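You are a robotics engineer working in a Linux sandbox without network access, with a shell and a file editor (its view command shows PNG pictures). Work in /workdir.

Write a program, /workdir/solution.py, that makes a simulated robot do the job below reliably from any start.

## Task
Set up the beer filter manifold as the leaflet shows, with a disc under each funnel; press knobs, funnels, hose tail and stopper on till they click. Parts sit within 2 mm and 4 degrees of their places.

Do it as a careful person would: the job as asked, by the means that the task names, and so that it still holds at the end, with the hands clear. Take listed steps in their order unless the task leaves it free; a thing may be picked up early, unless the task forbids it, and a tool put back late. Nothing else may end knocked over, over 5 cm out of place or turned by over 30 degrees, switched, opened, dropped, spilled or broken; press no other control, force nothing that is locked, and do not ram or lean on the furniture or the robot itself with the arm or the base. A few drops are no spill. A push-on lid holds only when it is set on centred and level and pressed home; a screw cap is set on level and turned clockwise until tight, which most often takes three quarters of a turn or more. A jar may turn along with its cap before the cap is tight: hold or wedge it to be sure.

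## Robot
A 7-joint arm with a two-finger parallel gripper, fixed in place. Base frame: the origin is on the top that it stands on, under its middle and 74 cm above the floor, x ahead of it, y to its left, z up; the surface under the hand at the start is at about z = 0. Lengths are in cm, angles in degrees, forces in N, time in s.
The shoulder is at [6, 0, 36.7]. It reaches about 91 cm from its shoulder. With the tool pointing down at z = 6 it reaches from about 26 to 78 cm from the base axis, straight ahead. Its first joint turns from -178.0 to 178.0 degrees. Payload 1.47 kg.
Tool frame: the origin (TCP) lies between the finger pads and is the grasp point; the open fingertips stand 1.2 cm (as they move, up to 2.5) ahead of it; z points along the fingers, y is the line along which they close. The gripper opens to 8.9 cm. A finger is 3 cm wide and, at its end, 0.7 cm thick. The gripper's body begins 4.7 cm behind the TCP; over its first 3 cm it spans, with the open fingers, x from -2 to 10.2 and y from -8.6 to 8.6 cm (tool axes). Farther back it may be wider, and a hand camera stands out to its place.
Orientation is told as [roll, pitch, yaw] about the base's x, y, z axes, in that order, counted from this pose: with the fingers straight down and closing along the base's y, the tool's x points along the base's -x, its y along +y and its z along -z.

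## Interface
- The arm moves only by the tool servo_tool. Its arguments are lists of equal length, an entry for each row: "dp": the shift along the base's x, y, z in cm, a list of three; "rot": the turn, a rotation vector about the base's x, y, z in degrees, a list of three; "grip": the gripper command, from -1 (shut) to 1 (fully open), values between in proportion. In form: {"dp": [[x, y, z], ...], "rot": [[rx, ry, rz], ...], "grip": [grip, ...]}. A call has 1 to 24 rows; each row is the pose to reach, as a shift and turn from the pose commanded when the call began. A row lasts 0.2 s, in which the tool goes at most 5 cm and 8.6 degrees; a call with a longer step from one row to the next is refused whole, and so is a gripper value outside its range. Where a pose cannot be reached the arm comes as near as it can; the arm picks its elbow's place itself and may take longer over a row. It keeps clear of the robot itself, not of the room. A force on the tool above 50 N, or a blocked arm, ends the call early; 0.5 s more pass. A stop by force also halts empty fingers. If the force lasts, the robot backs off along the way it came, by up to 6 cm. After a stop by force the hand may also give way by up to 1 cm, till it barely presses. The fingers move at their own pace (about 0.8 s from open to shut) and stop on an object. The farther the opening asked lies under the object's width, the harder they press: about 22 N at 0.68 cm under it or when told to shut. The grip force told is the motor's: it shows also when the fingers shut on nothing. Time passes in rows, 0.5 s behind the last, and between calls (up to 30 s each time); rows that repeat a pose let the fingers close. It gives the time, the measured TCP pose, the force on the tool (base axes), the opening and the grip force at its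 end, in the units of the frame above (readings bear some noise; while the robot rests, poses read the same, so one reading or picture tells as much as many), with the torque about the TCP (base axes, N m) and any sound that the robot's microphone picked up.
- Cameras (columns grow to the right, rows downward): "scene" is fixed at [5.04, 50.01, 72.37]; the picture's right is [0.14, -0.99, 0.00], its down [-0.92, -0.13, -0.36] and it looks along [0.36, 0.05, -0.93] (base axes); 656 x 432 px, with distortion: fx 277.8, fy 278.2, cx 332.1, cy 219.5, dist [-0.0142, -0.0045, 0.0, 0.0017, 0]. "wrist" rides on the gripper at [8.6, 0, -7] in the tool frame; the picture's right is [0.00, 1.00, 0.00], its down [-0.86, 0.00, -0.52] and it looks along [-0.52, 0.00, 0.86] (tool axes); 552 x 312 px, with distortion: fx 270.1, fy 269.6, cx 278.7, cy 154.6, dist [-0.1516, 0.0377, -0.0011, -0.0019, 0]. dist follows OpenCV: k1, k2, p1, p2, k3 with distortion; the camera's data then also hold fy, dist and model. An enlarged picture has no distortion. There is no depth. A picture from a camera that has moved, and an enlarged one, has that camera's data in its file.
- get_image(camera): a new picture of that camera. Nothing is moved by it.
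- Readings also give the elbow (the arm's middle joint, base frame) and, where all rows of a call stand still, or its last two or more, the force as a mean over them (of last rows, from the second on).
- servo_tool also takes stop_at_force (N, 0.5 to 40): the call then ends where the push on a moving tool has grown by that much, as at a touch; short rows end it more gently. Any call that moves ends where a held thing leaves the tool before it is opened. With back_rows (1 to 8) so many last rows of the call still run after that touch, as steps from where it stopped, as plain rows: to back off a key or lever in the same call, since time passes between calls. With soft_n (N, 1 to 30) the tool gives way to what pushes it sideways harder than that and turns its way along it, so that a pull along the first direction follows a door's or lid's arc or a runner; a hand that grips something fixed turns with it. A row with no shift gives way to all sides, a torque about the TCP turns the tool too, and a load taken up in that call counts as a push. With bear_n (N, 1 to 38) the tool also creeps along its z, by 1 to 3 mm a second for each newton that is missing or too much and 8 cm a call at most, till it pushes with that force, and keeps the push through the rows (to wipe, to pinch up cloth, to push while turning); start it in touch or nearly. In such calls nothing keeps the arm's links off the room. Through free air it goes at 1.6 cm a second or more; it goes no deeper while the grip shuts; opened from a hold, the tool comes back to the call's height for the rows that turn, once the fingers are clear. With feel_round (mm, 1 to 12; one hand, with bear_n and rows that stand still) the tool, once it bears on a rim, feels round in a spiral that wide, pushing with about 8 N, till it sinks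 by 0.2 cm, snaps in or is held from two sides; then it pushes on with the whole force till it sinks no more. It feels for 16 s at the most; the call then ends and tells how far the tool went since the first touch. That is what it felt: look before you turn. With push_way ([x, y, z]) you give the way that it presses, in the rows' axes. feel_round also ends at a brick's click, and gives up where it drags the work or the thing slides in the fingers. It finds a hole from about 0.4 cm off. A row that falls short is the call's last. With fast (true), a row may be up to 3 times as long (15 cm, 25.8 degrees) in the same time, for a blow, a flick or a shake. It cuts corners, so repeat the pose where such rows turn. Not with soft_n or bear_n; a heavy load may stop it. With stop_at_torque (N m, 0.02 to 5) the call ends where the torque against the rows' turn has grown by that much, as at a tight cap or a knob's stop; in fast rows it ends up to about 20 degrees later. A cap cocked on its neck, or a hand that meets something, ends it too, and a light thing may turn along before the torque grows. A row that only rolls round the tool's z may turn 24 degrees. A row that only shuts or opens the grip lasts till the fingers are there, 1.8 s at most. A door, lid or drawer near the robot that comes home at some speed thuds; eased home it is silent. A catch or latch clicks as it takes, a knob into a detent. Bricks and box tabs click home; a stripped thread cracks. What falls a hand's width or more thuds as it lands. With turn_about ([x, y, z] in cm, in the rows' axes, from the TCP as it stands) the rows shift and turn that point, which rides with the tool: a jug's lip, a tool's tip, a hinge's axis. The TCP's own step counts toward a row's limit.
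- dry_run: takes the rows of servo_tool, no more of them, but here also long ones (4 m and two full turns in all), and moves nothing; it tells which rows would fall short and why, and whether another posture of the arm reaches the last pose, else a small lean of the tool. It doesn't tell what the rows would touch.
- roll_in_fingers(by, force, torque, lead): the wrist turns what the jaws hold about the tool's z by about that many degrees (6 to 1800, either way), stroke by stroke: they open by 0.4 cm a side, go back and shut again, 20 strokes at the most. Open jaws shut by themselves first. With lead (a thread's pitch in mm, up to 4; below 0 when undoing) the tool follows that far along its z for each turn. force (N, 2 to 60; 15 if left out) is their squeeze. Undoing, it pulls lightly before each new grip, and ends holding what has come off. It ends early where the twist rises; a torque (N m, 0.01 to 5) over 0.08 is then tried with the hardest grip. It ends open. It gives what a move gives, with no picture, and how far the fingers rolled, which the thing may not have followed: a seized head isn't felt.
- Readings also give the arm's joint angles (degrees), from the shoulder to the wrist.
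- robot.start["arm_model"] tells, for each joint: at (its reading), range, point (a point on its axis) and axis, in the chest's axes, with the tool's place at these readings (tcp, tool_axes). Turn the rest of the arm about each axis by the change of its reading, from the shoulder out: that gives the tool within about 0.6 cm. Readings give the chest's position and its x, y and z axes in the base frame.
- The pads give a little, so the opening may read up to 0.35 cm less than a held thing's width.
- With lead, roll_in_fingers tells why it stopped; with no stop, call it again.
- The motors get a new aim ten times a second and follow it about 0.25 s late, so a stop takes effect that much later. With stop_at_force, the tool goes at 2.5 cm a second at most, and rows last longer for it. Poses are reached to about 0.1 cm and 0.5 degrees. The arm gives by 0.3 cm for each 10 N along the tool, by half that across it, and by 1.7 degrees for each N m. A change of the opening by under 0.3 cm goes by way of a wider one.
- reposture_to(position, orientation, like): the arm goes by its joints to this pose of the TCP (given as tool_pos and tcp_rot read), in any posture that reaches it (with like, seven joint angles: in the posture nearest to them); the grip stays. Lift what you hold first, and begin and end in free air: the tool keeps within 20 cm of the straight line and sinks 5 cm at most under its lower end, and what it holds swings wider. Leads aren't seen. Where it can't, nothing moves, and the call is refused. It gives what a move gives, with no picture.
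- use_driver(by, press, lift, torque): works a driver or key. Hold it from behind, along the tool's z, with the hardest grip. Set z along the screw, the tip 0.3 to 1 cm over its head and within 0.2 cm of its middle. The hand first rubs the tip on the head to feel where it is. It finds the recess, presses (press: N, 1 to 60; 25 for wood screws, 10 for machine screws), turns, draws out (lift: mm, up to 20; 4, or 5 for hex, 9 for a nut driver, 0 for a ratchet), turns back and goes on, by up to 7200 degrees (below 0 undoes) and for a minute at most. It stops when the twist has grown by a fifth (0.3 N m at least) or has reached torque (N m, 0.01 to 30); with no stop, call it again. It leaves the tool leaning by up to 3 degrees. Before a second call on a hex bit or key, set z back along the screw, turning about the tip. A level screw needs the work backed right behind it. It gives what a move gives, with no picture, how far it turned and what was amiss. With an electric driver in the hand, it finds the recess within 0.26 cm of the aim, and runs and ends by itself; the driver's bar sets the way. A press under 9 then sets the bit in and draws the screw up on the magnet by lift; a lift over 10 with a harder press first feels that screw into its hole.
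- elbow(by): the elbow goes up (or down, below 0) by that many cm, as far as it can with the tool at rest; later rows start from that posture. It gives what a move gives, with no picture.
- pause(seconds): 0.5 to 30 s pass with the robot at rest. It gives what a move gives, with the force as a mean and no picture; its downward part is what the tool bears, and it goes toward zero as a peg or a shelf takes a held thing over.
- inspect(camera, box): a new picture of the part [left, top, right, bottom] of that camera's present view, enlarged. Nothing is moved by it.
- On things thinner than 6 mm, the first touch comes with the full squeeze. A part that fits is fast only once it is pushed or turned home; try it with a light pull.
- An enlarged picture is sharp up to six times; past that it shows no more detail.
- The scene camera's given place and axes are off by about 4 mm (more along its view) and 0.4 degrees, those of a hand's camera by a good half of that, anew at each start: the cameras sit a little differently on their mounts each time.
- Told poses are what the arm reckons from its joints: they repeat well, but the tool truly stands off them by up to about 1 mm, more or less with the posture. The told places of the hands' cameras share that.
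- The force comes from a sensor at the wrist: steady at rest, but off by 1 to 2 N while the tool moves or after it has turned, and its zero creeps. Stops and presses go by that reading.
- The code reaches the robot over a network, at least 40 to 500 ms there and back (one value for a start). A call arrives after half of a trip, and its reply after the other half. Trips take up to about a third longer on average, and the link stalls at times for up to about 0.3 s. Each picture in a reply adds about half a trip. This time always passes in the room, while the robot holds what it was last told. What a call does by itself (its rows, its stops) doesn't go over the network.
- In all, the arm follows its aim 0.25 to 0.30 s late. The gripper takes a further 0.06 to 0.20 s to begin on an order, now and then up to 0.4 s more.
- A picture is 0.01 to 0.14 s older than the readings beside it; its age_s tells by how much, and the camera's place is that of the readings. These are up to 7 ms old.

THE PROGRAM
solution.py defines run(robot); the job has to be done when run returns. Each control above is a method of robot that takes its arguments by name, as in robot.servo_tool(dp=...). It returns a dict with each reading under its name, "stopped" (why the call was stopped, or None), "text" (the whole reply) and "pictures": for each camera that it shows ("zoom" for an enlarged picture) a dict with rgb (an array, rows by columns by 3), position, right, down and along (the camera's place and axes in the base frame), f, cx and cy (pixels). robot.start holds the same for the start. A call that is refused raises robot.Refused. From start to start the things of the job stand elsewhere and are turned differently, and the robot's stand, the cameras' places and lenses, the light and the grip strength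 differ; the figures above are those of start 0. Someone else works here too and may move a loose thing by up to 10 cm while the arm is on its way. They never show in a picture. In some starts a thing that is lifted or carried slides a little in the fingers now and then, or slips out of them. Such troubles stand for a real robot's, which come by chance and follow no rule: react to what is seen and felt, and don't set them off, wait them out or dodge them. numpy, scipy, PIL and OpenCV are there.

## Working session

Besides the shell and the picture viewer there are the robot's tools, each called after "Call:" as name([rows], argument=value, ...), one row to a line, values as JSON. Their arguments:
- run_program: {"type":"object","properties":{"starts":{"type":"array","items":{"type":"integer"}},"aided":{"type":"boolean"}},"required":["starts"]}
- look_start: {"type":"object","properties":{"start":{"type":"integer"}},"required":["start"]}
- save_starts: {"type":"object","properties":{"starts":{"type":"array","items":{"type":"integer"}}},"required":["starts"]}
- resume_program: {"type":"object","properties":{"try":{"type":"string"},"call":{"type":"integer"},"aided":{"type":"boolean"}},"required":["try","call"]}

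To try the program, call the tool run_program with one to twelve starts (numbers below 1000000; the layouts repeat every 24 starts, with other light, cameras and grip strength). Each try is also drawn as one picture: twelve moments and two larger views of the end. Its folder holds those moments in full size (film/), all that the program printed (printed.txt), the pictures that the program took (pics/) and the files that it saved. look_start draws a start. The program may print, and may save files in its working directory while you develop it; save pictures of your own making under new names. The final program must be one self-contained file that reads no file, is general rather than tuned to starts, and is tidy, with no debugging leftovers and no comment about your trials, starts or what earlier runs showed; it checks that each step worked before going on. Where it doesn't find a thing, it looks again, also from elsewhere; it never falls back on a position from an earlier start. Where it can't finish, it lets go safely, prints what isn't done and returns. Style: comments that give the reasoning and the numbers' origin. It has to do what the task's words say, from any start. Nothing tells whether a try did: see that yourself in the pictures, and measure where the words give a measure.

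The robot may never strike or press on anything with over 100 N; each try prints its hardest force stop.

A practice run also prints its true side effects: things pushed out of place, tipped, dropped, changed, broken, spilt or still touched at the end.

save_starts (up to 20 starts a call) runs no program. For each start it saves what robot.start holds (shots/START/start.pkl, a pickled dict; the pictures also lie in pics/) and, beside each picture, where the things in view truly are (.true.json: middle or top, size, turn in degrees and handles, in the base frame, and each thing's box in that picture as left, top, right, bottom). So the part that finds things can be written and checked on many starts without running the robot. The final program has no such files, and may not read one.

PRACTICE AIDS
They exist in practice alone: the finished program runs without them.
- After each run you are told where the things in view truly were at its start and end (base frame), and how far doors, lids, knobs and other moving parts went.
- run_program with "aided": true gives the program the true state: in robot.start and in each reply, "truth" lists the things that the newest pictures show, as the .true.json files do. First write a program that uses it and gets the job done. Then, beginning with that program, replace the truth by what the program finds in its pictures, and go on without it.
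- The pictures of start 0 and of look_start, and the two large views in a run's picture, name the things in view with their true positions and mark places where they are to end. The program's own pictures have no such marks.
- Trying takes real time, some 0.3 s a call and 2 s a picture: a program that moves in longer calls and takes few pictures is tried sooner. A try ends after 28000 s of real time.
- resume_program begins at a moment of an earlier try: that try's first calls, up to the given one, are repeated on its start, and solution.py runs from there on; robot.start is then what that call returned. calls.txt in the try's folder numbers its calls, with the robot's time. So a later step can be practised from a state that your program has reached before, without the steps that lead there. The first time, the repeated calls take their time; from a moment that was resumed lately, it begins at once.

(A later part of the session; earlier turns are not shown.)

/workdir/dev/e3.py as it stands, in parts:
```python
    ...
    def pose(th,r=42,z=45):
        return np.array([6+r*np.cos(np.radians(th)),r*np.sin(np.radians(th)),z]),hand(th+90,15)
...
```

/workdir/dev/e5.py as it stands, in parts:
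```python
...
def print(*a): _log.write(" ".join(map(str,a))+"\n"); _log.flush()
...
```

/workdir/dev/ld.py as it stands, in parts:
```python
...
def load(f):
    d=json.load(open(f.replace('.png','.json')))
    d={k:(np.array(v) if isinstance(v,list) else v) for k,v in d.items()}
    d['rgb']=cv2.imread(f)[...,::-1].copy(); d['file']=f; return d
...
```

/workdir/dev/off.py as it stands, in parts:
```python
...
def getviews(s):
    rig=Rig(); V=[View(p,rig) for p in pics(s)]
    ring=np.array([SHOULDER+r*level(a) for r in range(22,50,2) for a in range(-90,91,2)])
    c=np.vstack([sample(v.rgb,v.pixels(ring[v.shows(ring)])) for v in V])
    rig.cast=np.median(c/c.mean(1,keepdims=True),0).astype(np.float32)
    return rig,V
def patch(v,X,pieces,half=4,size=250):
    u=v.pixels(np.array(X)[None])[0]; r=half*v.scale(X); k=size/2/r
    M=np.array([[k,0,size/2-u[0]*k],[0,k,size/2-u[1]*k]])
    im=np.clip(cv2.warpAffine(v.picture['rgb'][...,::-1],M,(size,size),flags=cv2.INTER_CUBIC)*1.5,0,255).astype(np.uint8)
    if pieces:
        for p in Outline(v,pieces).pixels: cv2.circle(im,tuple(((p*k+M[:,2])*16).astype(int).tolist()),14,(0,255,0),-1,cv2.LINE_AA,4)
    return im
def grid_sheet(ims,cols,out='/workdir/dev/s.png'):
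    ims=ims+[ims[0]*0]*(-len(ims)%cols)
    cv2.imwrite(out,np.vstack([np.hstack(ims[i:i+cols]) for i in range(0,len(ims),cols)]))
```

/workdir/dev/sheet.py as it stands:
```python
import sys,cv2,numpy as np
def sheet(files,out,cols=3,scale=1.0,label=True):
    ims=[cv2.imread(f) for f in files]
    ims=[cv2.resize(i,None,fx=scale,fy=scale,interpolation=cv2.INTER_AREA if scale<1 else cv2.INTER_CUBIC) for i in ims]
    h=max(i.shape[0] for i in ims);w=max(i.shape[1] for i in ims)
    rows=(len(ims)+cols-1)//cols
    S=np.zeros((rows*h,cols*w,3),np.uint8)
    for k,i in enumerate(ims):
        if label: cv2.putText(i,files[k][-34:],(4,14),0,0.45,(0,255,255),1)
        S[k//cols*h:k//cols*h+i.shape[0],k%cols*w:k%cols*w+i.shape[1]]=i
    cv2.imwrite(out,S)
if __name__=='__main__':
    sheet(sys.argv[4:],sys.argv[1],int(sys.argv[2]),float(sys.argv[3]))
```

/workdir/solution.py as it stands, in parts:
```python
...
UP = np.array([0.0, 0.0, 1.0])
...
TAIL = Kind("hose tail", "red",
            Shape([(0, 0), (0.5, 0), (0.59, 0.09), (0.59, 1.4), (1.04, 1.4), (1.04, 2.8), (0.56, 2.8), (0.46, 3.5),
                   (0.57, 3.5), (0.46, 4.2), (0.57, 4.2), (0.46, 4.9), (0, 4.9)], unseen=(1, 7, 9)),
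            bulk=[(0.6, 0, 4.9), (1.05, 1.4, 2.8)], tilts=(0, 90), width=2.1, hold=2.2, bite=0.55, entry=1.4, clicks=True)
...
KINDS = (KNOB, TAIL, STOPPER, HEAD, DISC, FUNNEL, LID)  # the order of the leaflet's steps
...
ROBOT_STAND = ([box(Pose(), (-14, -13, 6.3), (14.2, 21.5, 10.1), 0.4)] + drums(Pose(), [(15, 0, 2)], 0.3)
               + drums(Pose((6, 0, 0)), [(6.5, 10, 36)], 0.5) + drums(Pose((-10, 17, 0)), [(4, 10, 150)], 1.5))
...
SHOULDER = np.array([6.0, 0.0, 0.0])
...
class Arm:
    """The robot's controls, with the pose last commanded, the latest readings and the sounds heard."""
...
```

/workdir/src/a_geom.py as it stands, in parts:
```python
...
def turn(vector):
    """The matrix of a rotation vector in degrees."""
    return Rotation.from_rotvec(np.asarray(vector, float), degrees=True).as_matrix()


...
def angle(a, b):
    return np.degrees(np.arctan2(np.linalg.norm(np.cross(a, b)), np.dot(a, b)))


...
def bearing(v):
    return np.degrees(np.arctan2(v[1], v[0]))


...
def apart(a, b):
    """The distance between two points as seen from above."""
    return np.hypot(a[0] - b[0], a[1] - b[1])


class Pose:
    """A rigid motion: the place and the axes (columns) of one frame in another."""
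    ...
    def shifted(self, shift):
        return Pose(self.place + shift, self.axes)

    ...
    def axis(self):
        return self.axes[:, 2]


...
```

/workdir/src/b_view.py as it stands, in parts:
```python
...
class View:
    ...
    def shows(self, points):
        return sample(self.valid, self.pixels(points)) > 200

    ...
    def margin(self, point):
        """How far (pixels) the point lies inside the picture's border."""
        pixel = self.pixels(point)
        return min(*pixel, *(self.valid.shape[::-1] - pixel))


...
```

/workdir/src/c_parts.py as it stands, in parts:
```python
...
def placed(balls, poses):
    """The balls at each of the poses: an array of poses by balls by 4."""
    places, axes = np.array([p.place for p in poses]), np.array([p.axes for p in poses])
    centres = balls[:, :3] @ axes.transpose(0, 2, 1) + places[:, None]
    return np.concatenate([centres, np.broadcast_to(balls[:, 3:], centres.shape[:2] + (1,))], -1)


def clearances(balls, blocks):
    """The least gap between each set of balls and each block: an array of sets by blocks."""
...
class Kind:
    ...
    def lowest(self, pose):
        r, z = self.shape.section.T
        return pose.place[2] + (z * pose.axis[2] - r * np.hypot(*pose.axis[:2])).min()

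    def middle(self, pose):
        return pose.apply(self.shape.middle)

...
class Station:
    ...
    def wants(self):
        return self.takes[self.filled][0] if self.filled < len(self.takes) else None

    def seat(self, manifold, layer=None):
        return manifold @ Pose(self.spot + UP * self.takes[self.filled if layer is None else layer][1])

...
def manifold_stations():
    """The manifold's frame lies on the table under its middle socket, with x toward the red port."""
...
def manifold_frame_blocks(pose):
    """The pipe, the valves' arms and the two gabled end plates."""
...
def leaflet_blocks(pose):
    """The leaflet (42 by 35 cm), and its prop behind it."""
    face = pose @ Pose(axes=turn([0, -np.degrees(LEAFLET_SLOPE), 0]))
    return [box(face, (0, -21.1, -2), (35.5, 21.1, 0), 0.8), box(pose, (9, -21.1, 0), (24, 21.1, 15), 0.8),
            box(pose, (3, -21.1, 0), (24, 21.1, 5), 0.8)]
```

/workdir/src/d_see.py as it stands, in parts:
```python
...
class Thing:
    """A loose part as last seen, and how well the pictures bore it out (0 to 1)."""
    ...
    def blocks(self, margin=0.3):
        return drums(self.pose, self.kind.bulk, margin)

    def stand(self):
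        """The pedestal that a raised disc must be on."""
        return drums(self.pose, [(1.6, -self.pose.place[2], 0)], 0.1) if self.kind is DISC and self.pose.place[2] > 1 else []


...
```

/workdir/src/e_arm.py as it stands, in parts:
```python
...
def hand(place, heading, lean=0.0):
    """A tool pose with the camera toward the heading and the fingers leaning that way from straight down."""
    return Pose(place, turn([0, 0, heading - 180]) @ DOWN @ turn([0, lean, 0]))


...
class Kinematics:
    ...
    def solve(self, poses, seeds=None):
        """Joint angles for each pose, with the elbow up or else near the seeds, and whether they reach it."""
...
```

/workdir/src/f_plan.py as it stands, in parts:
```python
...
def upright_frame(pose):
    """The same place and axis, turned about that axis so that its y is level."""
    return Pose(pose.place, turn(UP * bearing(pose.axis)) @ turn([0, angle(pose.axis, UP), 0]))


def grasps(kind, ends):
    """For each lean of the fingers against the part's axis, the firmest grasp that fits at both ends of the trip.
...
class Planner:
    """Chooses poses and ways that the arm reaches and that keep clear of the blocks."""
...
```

View /workdir/start0/pics/000_scene.png

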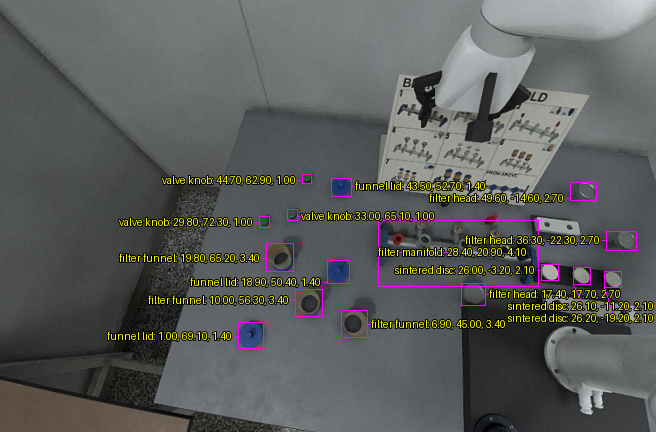

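```bash
cd /workdir && cat > dev/t8.py <<'EOF'
exec(open('/workdir/dev/off.py').read())
for _f in ('e_arm','f_plan'): exec(compile(open(f'/workdir/src/{_f}.py').read(),_f,'exec'))
import pickle
class R: pass
for s,kind in ((6,TAIL),(7,TAIL)):
    r=R(); r.start=pickle.load(open(f'shots/{s}/start.pkl','rb')); A=Arm(r); P=Planner(A)
    L,M,Rk,TH=pickle.load(open(f'dev/w{s}.pkl','rb')); st=manifold_stations()
    TH=[Thing(KINDS[k],p,1) for k,p in TH]
    named=[('robot',ROBOT_STAND),('leaf',leaflet_blocks(L)),('rack',Rk),('ped',[b for t in TH for b in t.stand()])]
    for x in st[:3]: x.filled=1
    th=[t for t in TH if t.kind is kind and t.tilt>20][0]; x=[x for x in st if x.wants() is kind][0]
    named+=[('frame',manifold_frame_blocks(M)),('st',[b for y in st if y is not x for b in y.blocks(M)])]+[(t.kind.name,t.blocks()) for t in TH if t is not th]+[('table',[TABLE])]
    print(s,th.pose.place.round(2),th.pose.axis.round(2),round(kind.lowest(th.pose),2), 'leaf',L.place.round(1),bearing(L.axes[:,0]))
    print([(t.kind.name,t.middle.round(1).tolist()) for t in TH if apart(t.middle,th.middle)<12],[(b.pose.place.round(1).tolist(),round(bearing(b.pose.axes[:,0])),b.half[0]) for b in Rk[::2]])
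    goal=x.seat(M).shifted(UP*0.6)
    for g in grasps(kind,[(th.pose,[TABLE],0.2),(goal,x.blocks(M)+[TABLE],0.1)]):
      for a in (0,180):
        tool=upright_frame(th.pose)@Pose(axes=turn(UP*a))@g.tool
        if tool.axis[2]>0.05: continue
        gaps=[(n,round(clearances(placed(g.hand(),[tool]),b).min(),2)) for n,b in named]
        print('  a%d flip%d down%d'%(angle(g.tool.axis,-UP)*np.sign(g.tool.axis[0]),a,angle(tool.axis,-UP)),[x for x in gaps if x[1]<0.3], A.kinematics.solve([tool])[1])
EOF
OMP_NUM_THREADS=1 python dev/t8.py; ls runs/007_start0/pics runs/006_start0/pics runs/003_start0/pics| head -80
```

```text
6 [ 34.35 -28.13   1.07] [-0.99 -0.14  0.04] 0.09 leaf [46.8  6.8  0. ] -1.5000000000000002
[('disc', [28.8, -34.0, 2.3]), ('disc', [28.7, -26.0, 2.0]), ('disc', [28.7, -18.0, 2.0]), ('hose tail', [31.9, -28.5, 1.2])] [([18.0, -26.0, 1.8], 92, np.float64(10.8)), ([39.6, -23.2, 1.2], 96, np.float64(5.6))]
  a-25 flip180 down62 [('rack', np.float64(-1.75)), ('ped', np.float64(-0.64)), ('disc', np.float64(-0.59)), ('disc', np.float64(-1.08)), ('table', np.float64(0.23))] [False]
  a-40 flip180 down47 [('ped', np.float64(-0.2)), ('disc', np.float64(-1.06)), ('table', np.float64(0.27))] [False]
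  a55 flip0 down32 [('rack', np.float64(-1.38)), ('ped', np.float64(-0.35)), ('disc', np.float64(-0.93)), ('table', np.float64(0.27))] [ True]
  a-55 flip180 down32 [('ped', np.float64(-0.35)), ('disc', np.float64(-0.93)), ('table', np.float64(0.27))] [ True]
  a70 flip0 down17 [('ped', np.float64(-0.84)), ('disc', np.float64(-0.96)), ('table', np.float64(0.23))] [ True]
  a-70 flip180 down17 [('ped', np.float64(-0.84)), ('disc', np.float64(-0.96)), ('table', np.float64(0.23))] [ True]
  a89 flip0 down2 [('ped', np.float64(-0.58)), ('disc', np.float64(-1.21))] [ True]
7 [ 50.58 -12.7    1.15] [0.95 0.31 0.  ] 0.12 leaf [52.8 12.8  0. ] -1.5000000000000002
[('hose tail', [52.9, -11.9, 1.2])] [([22.8, -21.2, 1.8], 88, np.float64(10.8)), ([44.8, -14.8, 1.2], 108, np.float64(5.6))]
  a-25 flip180 down64 [('leaf', np.float64(-9.03)), ('table', np.float64(0.2))] [False]
  a-40 flip180 down49 [('leaf', np.float64(-6.49)), ('table', np.float64(0.27))] [ True]
  a55 flip0 down34 [('leaf', np.float64(-6.85)), ('table', np.float64(0.23))] [ True]
  a-55 flip180 down34 [('leaf', np.float64(-6.85)), ('table', np.float64(0.23))] [ True]
  a70 flip0 down19 [('leaf', np.float64(-4.0)), ('table', np.float64(0.22))] [ True]
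  a-70 flip180 down19 [('leaf', np.float64(-2.49)), ('table', np.float64(0.22))] [ True]
  a89 flip0 down0 [('leaf', np.float64(-2.99))] [ True]
runs/003_start0/pics:
000_scene.json
000_scene.png
000_wrist.json
000_wrist.png
001_zoom.json
001_zoom.png
002_zoom.json
002_zoom.png
003_zoom.json
003_zoom.png
004_zoom.json
004_zoom.png
005_zoom.json
005_zoom.png
006_zoom.json
006_zoom.png
007_zoom.json
007_zoom.png

runs/006_start0/pics:
000_scene.json
000_scene.png
000_wrist.json
000_wrist.png
059_zoom.json
059_zoom.png
090_zoom.json
090_zoom.png
106_zoom.json
106_zoom.png
135_zoom.json
135_zoom.png
150_zoom.json
150_zoom.png
180_zoom.json
180_zoom.png
195_zoom.json
195_zoom.png
226_zoom.json
226_zoom.png
241_zoom.json
241_zoom.png
270_zoom.json
270_zoom.png
284_zoom.json
284_zoom.png
333_zoom.json
333_zoom.png
347_zoom.json
347_zoom.png
395_zoom.json
395_zoom.png

runs/007_start0/pics:
000_scene.json
000_scene.png
000_wrist.json
000_wrist.png
065_zoom.json
065_zoom.png
096_zoom.json
096_zoom.png
112_zoom.json
112_zoom.png
139_zoom.json
139_zoom.png
155_zoom.json
155_zoom.png
186_zoom.json
186_zoom.png
201_zoom.json
201_zoom.png
233_zoom.json
233_zoom.png
247_zoom.json
247_zoom.png
259_zoom.json
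259_zoom.png
273_zoom.json
```

```bash
cd /workdir && cat > dev/t9.py <<'EOF'
exec(open('/workdir/dev/off.py').read())
ims=[]
for s,X in ((6,[31.9,-28.5,1.2]),(7,[52.9,-11.9,1.2])):
    rig,V=getviews(s); X=np.array(X)
    vs=sorted([v for v in V if v.shows(X[None])[0]],key=lambda v:-v.margin(X))[:2]
    for v in vs: ims.append(patch(v,X,None,half=13,size=560))
grid_sheet(ims,2)
EOF
OMP_NUM_THREADS=1 python dev/t9.py
```

```text
(no output)
```

View /workdir/dev/s.png

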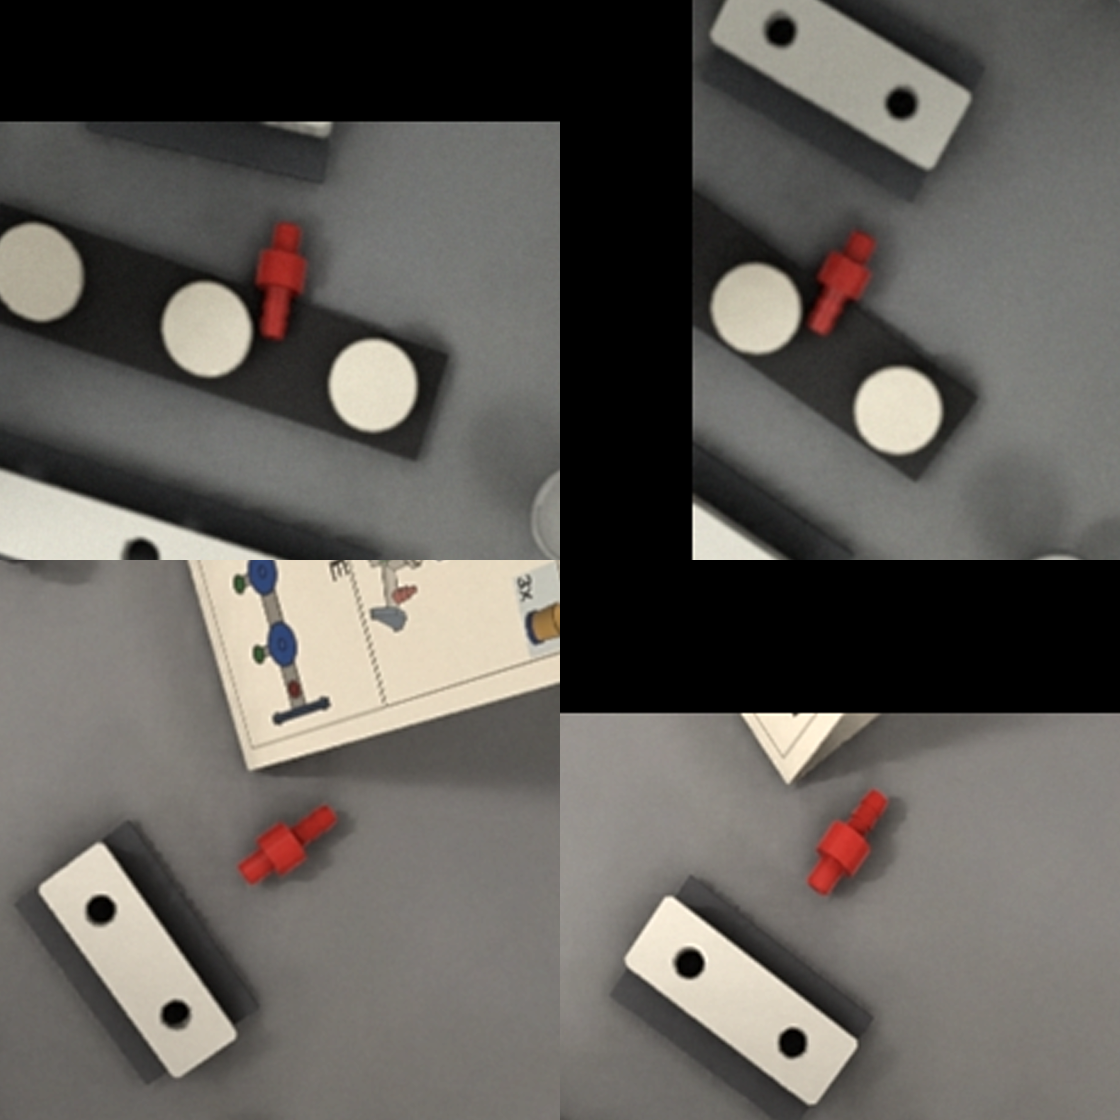

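```bash
cd /workdir && tail -50 solution.py; head -30 runs/011_start3/calls.txt; cat runs/011_start3/log.txt 2>/dev/null | head -20; ls runs/011_start3 runs/007_start0; for s in 0 1 2 3 4 5 6 7 8 9 10 11; do python - <<EOF
import pickle
r=pickle.load(open('shots/$s/start.pkl','rb')); print($s,r['tool_pos'],r['tcp_rot'],r['pictures']['wrist']['rgb'].shape,round(r['pictures']['wrist']['f']))
EOF
done
```

```text
        return (tool or self.tool) @ self.told_mount @ self.mount_error

    def wide_view(self):
        return self.framed(self.robot.get_image(camera="wrist")["pictures"]["wrist"])

    def enlarged(self, corners):
        return self.framed(self.robot.inspect(camera="wrist", box=[int(c) for c in corners])["pictures"]["zoom"])

    def framed(self, picture):
        view = View(picture, self.mount_error)
        view.tool = view.told @ self.told_mount.inverse()
        view.screens = finger_screens(view.tool, self.gap)
        return view

    def close_view(self, points, room):
        """An enlarged picture of the points, with that much room (cm) round each."""
        lens, size = self.lens, np.array(self.lens["rgb"].shape[1::-1])
        around = (np.reshape(points, (-1, 1, 3)) + room * np.vstack([np.eye(3), -np.eye(3)])).reshape(-1, 3)
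        seen = self.camera().local(around)
        seen = np.c_[np.clip(seen[:, :2] / np.maximum(seen[:, 2:], 1), -1.3, 1.3), np.ones(len(seen))]
        matrix = np.array([[lens["f"], 0, lens["cx"]], [0, lens["fy"], lens["cy"]], [0, 0, 1]])
        pixels = cv2.projectPoints(seen, np.zeros(3), np.zeros(3), matrix, np.array(lens["dist"], float))[0][:, 0]
        # The picture keeps the camera's proportions, and is sharp up to six times.
        half = size / 2 * np.clip((np.ptp(pixels, axis=0) / size).max(), 1 / 5, 1)
        middle = np.clip((pixels.min(0) + pixels.max(0)) / 2, half, size - half)
        return self.enlarged([*(middle - half), *(middle + half)])


def between(a, b, step):
    """Poses from a to b, both included, at most that many cm and 6 degrees apart."""
    shift, spin = b.place - a.place, turn_vector(b.axes @ a.axes.T)
    count = int(max(np.linalg.norm(shift) / step, np.linalg.norm(spin) / 6)) + 1
    return [Pose(a.place + shift * t, turn(spin * t) @ a.axes) for t in np.linspace(0, 1, count + 1)]


_log=open("log.txt","w")
def print(*a): _log.write(" ".join(map(str,a))+"\n"); _log.flush()
def run(robot):
    A=Arm(robot); K=A.kinematics
    A.line(Pose([*A.tool.place[:2],42],A.tool.axes),4)
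    ths=list(range(-108,109,18))
    if A.tool.place[1]>0: ths=ths[::-1]
    for i,th in enumerate(ths):
        g=hand(SHOULDER+40*level(th)+45*UP,th+90,18)
        q,ok=K.solve([g]); q=q[0]; n=int(np.abs(q-A.joints)[0]//45)+1; q0=A.joints
        for k in range(1,n+1):
            qq=q0+(q-q0)*k/n; A.by_joints(qq,K.poses(qq[None])[0] if k<n else g)
        print(th,ok,q.round(1),A.joints,(A.tool.place-g.place).round(2),turn_vector(A.tool.axes@g.axes.T).round(2))
        A.enlarged([236,14,516,172])
        if i%2==0: A.enlarged([76,14,356,172])
1 1.6 s servo_tool
2 6.3 s reposture_to
3 6.6 s inspect
4 7.1 s inspect
5 9.4 s reposture_to
6 9.7 s inspect
7 11.4 s reposture_to
8 11.7 s inspect
9 12.1 s inspect
10 13.7 s reposture_to
11 14.0 s inspect
12 16.3 s reposture_to
13 16.6 s inspect
14 17.1 s inspect
15 18.7 s reposture_to
16 19.0 s inspect
17 20.6 s reposture_to
18 20.9 s inspect
19 21.4 s inspect
20 23.2 s reposture_to
21 23.5 s inspect
22 25.9 s reposture_to
23 26.2 s inspect
24 26.6 s inspect
25 28.2 s reposture_to
26 28.5 s inspect
27 30.0 s reposture_to
28 30.3 s inspect
29 30.8 s inspect
30 33.1 s reposture_to
-108 [ True] [-118.5  -13.8    0.   112.3   17.8   85.1 -102.6] [-111.   -14.1   -6.5  112.7   16.4   84.4 -101.5] [ 0.01  0.   -0.01] [-0.21 -0.04  0.14]
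-90 [ True] [-100.5  -13.8    0.   112.3   17.8   85.1 -102.6] [-100.4  -13.6   -0.2  112.3   17.7   85.  -102.8] [-0.09 -0.05 -0.06] [-0.   0.   0.1]
-72 [ True] [ -82.5  -13.8    0.   112.3   17.8   85.1 -102.6] [ -79.6  -14.    -2.5  112.5   17.1   84.9 -101.8] [-0.03  0.05  0.04] [-0.03  0.1  -0.2 ]
-54 [ True] [ -64.5  -13.8    0.   112.3   17.8   85.1 -102.6] [ -61.9  -13.8   -2.2  112.5   17.2   84.9 -102.1] [-0.02  0.04 -0.06] [-0.06  0.08  0.  ]
-36 [ True] [ -46.5  -13.8    0.   112.3   17.8   85.1 -102.6] [ -47.3  -13.8    0.5  112.3   17.9   85.2 -102.6] [-0.09 -0.1   0.02] [ 0.06  0.08 -0.27]
-18 [ True] [ -28.5  -13.8    0.   112.3   17.8   85.1 -102.6] [ -27.4  -13.7   -0.9  112.3   17.4   85.1 -102.4] [-0.01  0.01 -0.07] [-0.07  0.12  0.13]
0 [ True] [ -10.5  -13.8    0.   112.3   17.8   85.1 -102.6] [-1.030e+01 -1.380e+01 -1.000e-01  1.122e+02  1.750e+01  8.530e+01
 -1.025e+02] [-0.07  0.    0.04] [-0.2   0.19  0.16]
18 [ True] [   7.5  -13.8    0.   112.3   17.8   85.1 -102.6] [   6.9  -13.7    0.5  112.2   17.8   85.3 -102.6] [-0.03 -0.02  0.01] [-0.15  0.15 -0.04]
36 [ True] [  25.5  -13.8    0.   112.3   17.8   85.1 -102.6] [  25.   -14.     0.2  112.4   17.8   85.1 -102.9] [ 0.03 -0.11  0.06] [ 0.11 -0.15  0.04]
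54 [ True] [  43.5  -13.8    0.   112.3   17.8   85.1 -102.6] [  42.6  -13.7    0.8  112.1   17.8   85.2 -102.7] [ 0.05 -0.01  0.07] [-0.12 -0.16 -0.  ]
72 [ True] [  61.5  -13.7    0.   112.3   17.8   85.1 -102.6] [  60.3  -13.9    1.   112.3   17.8   85.2 -102.9] [ 0.04 -0.09  0.02] [-0.03 -0.1   0.1 ]
90 [ True] [  79.5  -13.7    0.   112.3   17.8   85.1 -102.6] [  77.2  -13.8    2.   112.3   18.1   85.4 -103.1] [ 0.03 -0.06 -0.01] [-0.09 -0.1   0.23]
108 [ True] [  97.5  -13.7    0.   112.3   17.8   85.1 -102.6] [  94.9  -13.9    2.4  112.4   18.1   85.3 -103. ] [-0.05 -0.1  -0.04] [-0.03 -0.22  0.13]
runs/007_start0:
calls.txt
film
film.png
log.txt
pics
printed.txt
solution.py

runs/011_start3:
calls.txt
film
film.png
log.txt
pics
printed.txt
solution.py
0 [41.27, 33.87, 34.13] [0.0, 0.0, 0.0] (312, 552, 3) 270
1 [32.33, -18.14, 27.18] [0.0, 0.0, 0.0] (312, 552, 3) 270
2 [41.11, 34.07, 37.13] [0.0, 0.0, 0.0] (312, 552, 3) 270
3 [0.83, -42.46, 28.42] [0.0, 0.0, 0.0] (312, 552, 3) 270
4 [49.43, -20.15, 28.7] [0.0, 0.0, 0.0] (312, 552, 3) 270
5 [44.95, 11.14, 27.91] [0.0, 0.0, 0.0] (312, 552, 3) 270
6 [46.27, -0.72, 29.54] [0.0, 0.0, 0.0] (312, 552, 3) 270
7 [40.73, -20.5, 33.87] [0.0, 0.0, 0.0] (312, 552, 3) 270
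8 [43.75, -24.35, 35.91] [0.0, 0.0, 0.0] (312, 552, 3) 270
9 [45.82, 8.52, 32.45] [0.0, 0.0, 0.0] (312, 552, 3) 270
10 [43.58, -15.58, 31.46] [0.0, 0.0, 0.0] (312, 552, 3) 270
11 [45.44, -8.91, 34.56] [0.0, 0.0, 0.0] (312, 552, 3) 270
```

```bash
cd /workdir && grep -n -i "snap\|pop\|heard" runs/007_start0/log.txt | head -40; wc runs/007_start0/log.txt; sed -n 1,60p runs/007_start0/log.txt | cut -c1-220
```

```text
44:  cmd 5.00 foot 5.11 [-4.3, -1.3, 3.9] 2.09 ['heard: snap', 'stops so far: 1, the hardest at 50 N']
83:  cmd 4.65 foot 4.75 [-1.8, 2.8, 1.8] 2.35 ['heard: snap', 'stops so far: 1, the hardest at 50 N']
139:  cmd 9.55 foot 9.73 [-1.1, -2.5, 6.1] 5.47 ['heard: snap', 'stops so far: 1, the hardest at 50 N']
  162  3244 16392 runs/007_start0/log.txt
STOP stopped in row 7: the force on the tool changed by as much as was asked; the commanded pose now lies on the row's line, as far along as the tool got
tip 1.0 12.2 [18.06, 31.95, 1.67] [0.0, 0.0, -180.0] F [-0.4, -0.2, 0.3] T [0.03, -0.05, -0.01] gap 8.88 0.1 J [54.9, 28.1, 5.8, 148.9, -41.4, 4.2, 101.3] stopped in row 7: the force on the tool changed by as much as was
t: 12.2
tool_pos: [18.06, 31.95, 1.67]
tcp_rot: [0.0, 0.0, -180.0]
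contact_force: [-0.4, -0.2, 0.3]
torque: [0.03, -0.05, -0.01]
finger_gap: 8.88
grip_force: 0.1
joint angles: [54.9, 28.1, 5.8, 148.9, -41.4, 4.2, 101.3]
elbow: [16.2, 15.4, 60.11]
joints allow a turn about the tool's z of: [160.0, -300.0]
chest position: [-0.0, 0.01, 36.71]
chest axes: [[1.0, 0.0, 0.0], [0.0, 1.0, 0.0], [0.0, 0.0, 1.0]]
stopped in row 7: the force on the tool changed by as much as was asked; the commanded pose now lies on the row's line, as far along as the tool got
STOP stopped in row 8: the force on the tool changed by as much as was asked; the commanded pose now lies on the row's line, as far along as the tool got
tip 0.8 17.6 [18.04, 31.99, 1.67] [0.0, 0.0, -179.9] F [-0.3, -0.5, 0.9] T [0.05, -0.13, -0.02] gap 7.8 0.1 J [55.2, 28.1, 5.7, 148.9, -41.0, 4.1, 101.1] stopped in row 8: the force on the tool changed by as much as was 
STOP stopped in row 6: the force on the tool changed by as much as was asked; the commanded pose now lies on the row's line, as far along as the tool got
tip 0.5 22.5 [18.05, 32.07, 1.97] [0.0, 0.1, -180.0] F [0.6, 0.2, 0.7] T [-0.02, 0.06, 0.0] gap 6.67 0.0 J [54.6, 27.4, 6.4, 149.1, -40.3, 4.7, 100.5] stopped in row 6: the force on the tool changed by as much as was ask
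STOP stopped in row 6: the force on the tool changed by as much as was asked; the commanded pose now lies on the row's line, as far along as the tool got
tip 0.2 27.5 [18.11, 31.96, 2.21] [0.1, -0.3, 179.9] F [-0.4, 0.3, 0.6] T [-0.07, -0.05, 0.0] gap 5.59 0.2 J [52.8, 26.9, 8.0, 149.4, -39.1, 5.4, 99.1] stopped in row 6: the force on the tool changed by as much as was as
STOP stopped in row 5: the force on the tool changed by as much as was asked; the commanded pose now lies on the row's line, as far along as the tool got
tip 0.0 32.2 [17.95, 32.1, 2.38] [0.0, 0.1, -180.0] F [0.3, -0.3, 1.2] T [0.03, 0.02, 0.0] gap 4.39 0.5 J [54.1, 26.5, 7.3, 149.5, -39.2, 5.2, 99.7] stopped in row 5: the force on the tool changed by as much as was asked
STOP stopped in row 5: the force on the tool changed by as much as was asked; the commanded pose now lies on the row's line, as far along as the tool got
tip -0.2 36.8 [17.93, 32.13, 2.49] [0.0, 0.1, 180.0] F [-0.8, 0.1, 1.1] T [-0.03, -0.12, 0.0] gap 3.29 0.3 J [54.0, 26.2, 7.5, 149.6, -38.9, 5.4, 99.5] stopped in row 5: the force on the tool changed by as much as was as
STOP stopped in row 4: the force on the tool changed by as much as was asked; the commanded pose now lies on the row's line, as far along as the tool got
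tip -0.5 41.3 [18.02, 32.06, 2.54] [0.0, 0.1, 180.0] F [0.0, 0.0, 0.8] T [-0.01, 0.0, -0.01] gap 2.21 0.1 J [53.8, 26.1, 7.6, 149.8, -38.6, 5.5, 99.1] stopped in row 4: the force on the tool changed by as much as was ask
STOP stopped in row 5: the force on the tool changed by as much as was asked; the commanded pose now lies on the row's line, as far along as the tool got
tip -0.8 45.7 [18.02, 32.08, 2.53] [0.0, -0.1, -179.9] F [0.0, 0.0, 0.7] T [0.0, 0.0, 0.0] gap 1.08 0.0 J [53.1, 26.2, 8.2, 149.6, -38.1, 5.7, 98.3] stopped in row 5: the force on the tool changed by as much as was asked
STOP stopped in row 4: the force on the tool passed its limit at 50 N (the readings are from after the stop); the commanded pose is now the measured one
tip -1.0 49.9 [18.02, 32.1, 2.49] [0.0, -0.1, -180.0] F [0.3, -0.4, -0.2] T [0.08, 0.06, -0.01] gap 0.19 1.3 J [53.7, 26.2, 7.7, 149.7, -38.0, 5.4, 98.5] stopped in row 4: the force on the tool passed its limit at 50 N (
tail grip 63.9 [38.33, 10.94, 3.85] [-0.1, -0.1, -90.4] F [0.2, 0.0, 0.0] T [0.02, 0.02, 0.01] gap 2.09 22.0 J [23.7, 21.9, -2.8, 152.8, 9.6, 5.5, -78.0] None
  cmd 6.65 foot 6.65 [0.3, -0.3, -0.3] 2.09 ['stops so far: 1, the hardest at 50 N']
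  cmd 6.50 foot 6.55 [0.6, 0.1, 0.4] 2.09 ['stops so far: 1, the hardest at 50 N']
  cmd 6.35 foot 6.36 [0.1, -0.2, 0.4] 2.09 ['stops so far: 1, the hardest at 50 N']
  cmd 6.20 foot 6.28 [-0.3, -0.4, 0.7] 2.09 ['stops so far: 1, the hardest at 50 N']
  cmd 6.05 foot 6.25 [-1.7, -1.3, 4.0] 2.09 ['stops so far: 1, the hardest at 50 N']
  cmd 5.90 foot 6.24 [-3.6, -2.9, 7.5] 2.09 ['stops so far: 1, the hardest at 50 N']
  cmd 5.75 foot 5.75 [-1.8, 0.3, 0.4] 2.09 ['stops so far: 1, the hardest at 50 N']
  cmd 5.60 foot 5.64 [-2.4, 0.2, 0.5] 2.09 ['stops so far: 1, the hardest at 50 N']
  cmd 5.45 foot 5.48 [-2.6, -0.5, 0.8] 2.09 ['stops so far: 1, the hardest at 50 N']
  cmd 5.30 foot 5.39 [-2.6, -0.1, 0.7] 2.09 ['stops so far: 1, the hardest at 50 N']
  cmd 5.15 foot 5.24 [-2.6, -0.5, 0.9] 2.09 ['stops so far: 1, the hardest at 50 N']
  cmd 5.00 foot 5.11 [-4.3, -1.3, 3.9] 2.09 ['heard: snap', 'stops so far: 1, the hardest at 50 N']
  cmd 4.85 foot 5.11 [-3.9, -2.5, 6.1] 2.09 ['stops so far: 1, the hardest at 50 N']
  cmd 4.70 foot 5.11 [-4.3, -3.6, 8.6] 2.09 ['stops so far: 1, the hardest at 50 N']
  cmd 4.55 foot 5.10 [-5.6, -5.9, 14.2] 2.09 ['stops so far: 1, the hardest at 50 N']
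  cmd 4.40 foot 5.07 [-6.2, -6.5, 15.9] 2.09 ['stops so far: 1, the hardest at 50 N']
  cmd 4.25 foot 5.01 [-6.6, -7.3, 19.0] 2.09 ['stops so far: 1, the hardest at 50 N']
  cmd 4.10 foot 5.01 [-7.7, -9.1, 23.8] 2.09 ['stops so far: 1, the hardest at 50 N']
  cmd 3.95 foot 5.01 [-8.3, -10.0, 26.4] 2.09 ['stops so far: 1, the hardest at 50 N']
  cmd 3.80 foot 5.01 [-9.4, -9.9, 30.7] 2.09 ['stops so far: 1, the hardest at 50 N']
stopper grip 108.2 [42.09, 22.97, 3.88] [0.1, 0.1, -80.1] F [0.1, -0.4, 0.3] T [0.06, -0.01, 0.02] gap 2.09 21.8 J [27.5, 29.4, 3.9, 135.9, -7.2, 14.8, -62.1] None
  cmd 6.65 foot 6.67 [-0.1, -0.3, -0.2] 2.09 ['stops so far: 1, the hardest at 50 N']
  cmd 6.50 foot 6.50 [-0.2, -0.2, -0.4] 2.09 ['stops so far: 1, the hardest at 50 N']
  cmd 6.35 foot 6.35 [0.2, 0.0, -0.6] 2.09 ['stops so far: 1, the hardest at 50 N']
  cmd 6.20 foot 6.22 [-0.3, -0.3, -0.5] 2.09 ['stops so far: 1, the hardest at 50 N']
  cmd 6.05 foot 6.18 [-0.6, -1.5, 1.8] 2.09 ['stops so far: 1, the hardest at 50 N']
  cmd 5.90 foot 6.11 [-1.5, -4.7, 7.0] 2.09 ['stops so far: 1, the hardest at 50 N']
  cmd 5.75 foot 5.81 [0.5, -4.2, 0.9] 2.09 ['stops so far: 1, the hardest at 50 N']
```

```bash
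cd /workdir && cat > dev/t10.py <<'EOF'
exec(open('/workdir/dev/off.py').read())
import pickle
for s in range(12):
    L,M,Rk,TH=pickle.load(open(f'dev/w{s}.pkl','rb'))
    P=np.array([p.place for k,p in TH])
    b=bearing((P-SHOULDER).T); r=np.linalg.norm((P-SHOULDER)[:,:2],axis=1)
    print(s,'x',P[:,0].min().round(),P[:,0].max().round(),'y',P[:,1].min().round(),P[:,1].max().round(),'b',b.min().round(),b.max().round(),'r',r.min().round(),r.max().round(),'L',L.place[:2].round(),round(bearing(L.axes[:,0])),'M',M.place[:2].round(),round(bearing(M.axes[:,0])), 'z',[round(p.place[2],1) for k,p in TH if abs(p.place[2]-KINDS[k].rises[0])>.2])
EOF
OMP_NUM_THREADS=1 python dev/t10.py; python dev/sheet.py dev/s.png 3 0.8 shots/{1,2,3,4,5,6,7,8,9}/pics/000_scene.png
```

```text
0 x 1.0 50.0 y -22.0 72.0 b -44.0 94.0 r 20.0 76.0 L [45. 22.] -2 M [28. 21.] 90 z [np.float64(0.4), np.float64(0.3)]
1 x 10.0 52.0 y -37.0 61.0 b -68.0 83.0 r 24.0 63.0 L [52. 10.] 2 M [30. 12.] -89 z [np.float64(0.5), np.float64(0.5)]
2 x 3.0 51.0 y -30.0 63.0 b -77.0 93.0 r 26.0 67.0 L [53. 13.] 0 M [30. 15.] -78 z [np.float64(0.3), np.float64(0.3), np.float64(0.3), np.float64(-0.3), np.float64(0.6), np.float64(0.2)]
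3 x 18.0 50.0 y -69.0 31.0 b -80.0 40.0 r 15.0 74.0 L [ 52. -17.] -2 M [ 31. -17.] -90 z [np.float64(0.3), np.float64(0.5), np.float64(1.3), np.float64(0.6)]
4 x 1.0 51.0 y -43.0 64.0 b -81.0 98.0 r 23.0 71.0 L [52. 14.] -3 M [29. 12.] -84 z [np.float64(0.2), np.float64(1.2)]
5 x 10.0 55.0 y -52.0 54.0 b -79.0 81.0 r 29.0 64.0 L [52.  1.] -2 M [33.  3.] -87 z [np.float64(0.2), np.float64(0.2), np.float64(0.4)]
6 x 5.0 57.0 y -45.0 57.0 b -87.0 91.0 r 28.0 69.0 L [47.  7.] -2 M [28.  7.] -87 z [np.float64(0.2), np.float64(1.1)]
7 x 14.0 56.0 y -40.0 67.0 b -76.0 82.0 r 27.0 74.0 L [53. 13.] -2 M [25. 18.] -96 z [np.float64(1.2), np.float64(-0.3), np.float64(-0.2)]
8 x -2.0 52.0 y -41.0 56.0 b -73.0 103.0 r 23.0 64.0 L [52.  3.] 0 M [44.  2.] 90 z [np.float64(0.2), np.float64(0.2), np.float64(0.2), np.float64(0.4)]
9 x 8.0 56.0 y -37.0 62.0 b -86.0 85.0 r 28.0 70.0 L [53. 13.] -2 M [29. 17.] -87 z [np.float64(0.4)]
10 x 11.0 48.0 y -47.0 48.0 b -82.0 84.0 r 27.0 57.0 L [52.  3.] 0 M [32.  3.] -90 z [np.float64(0.3), np.float64(0.5), np.float64(0.4), np.float64(-0.4), np.float64(0.6)]
11 x 0.0 46.0 y -42.0 60.0 b -77.0 99.0 r 25.0 67.0 L [52. 13.] -2 M [28. 16.] -95 z [np.float64(0.3), np.float64(0.2), np.float64(-0.2), np.float64(-0.2), np.float64(0.5)]
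```

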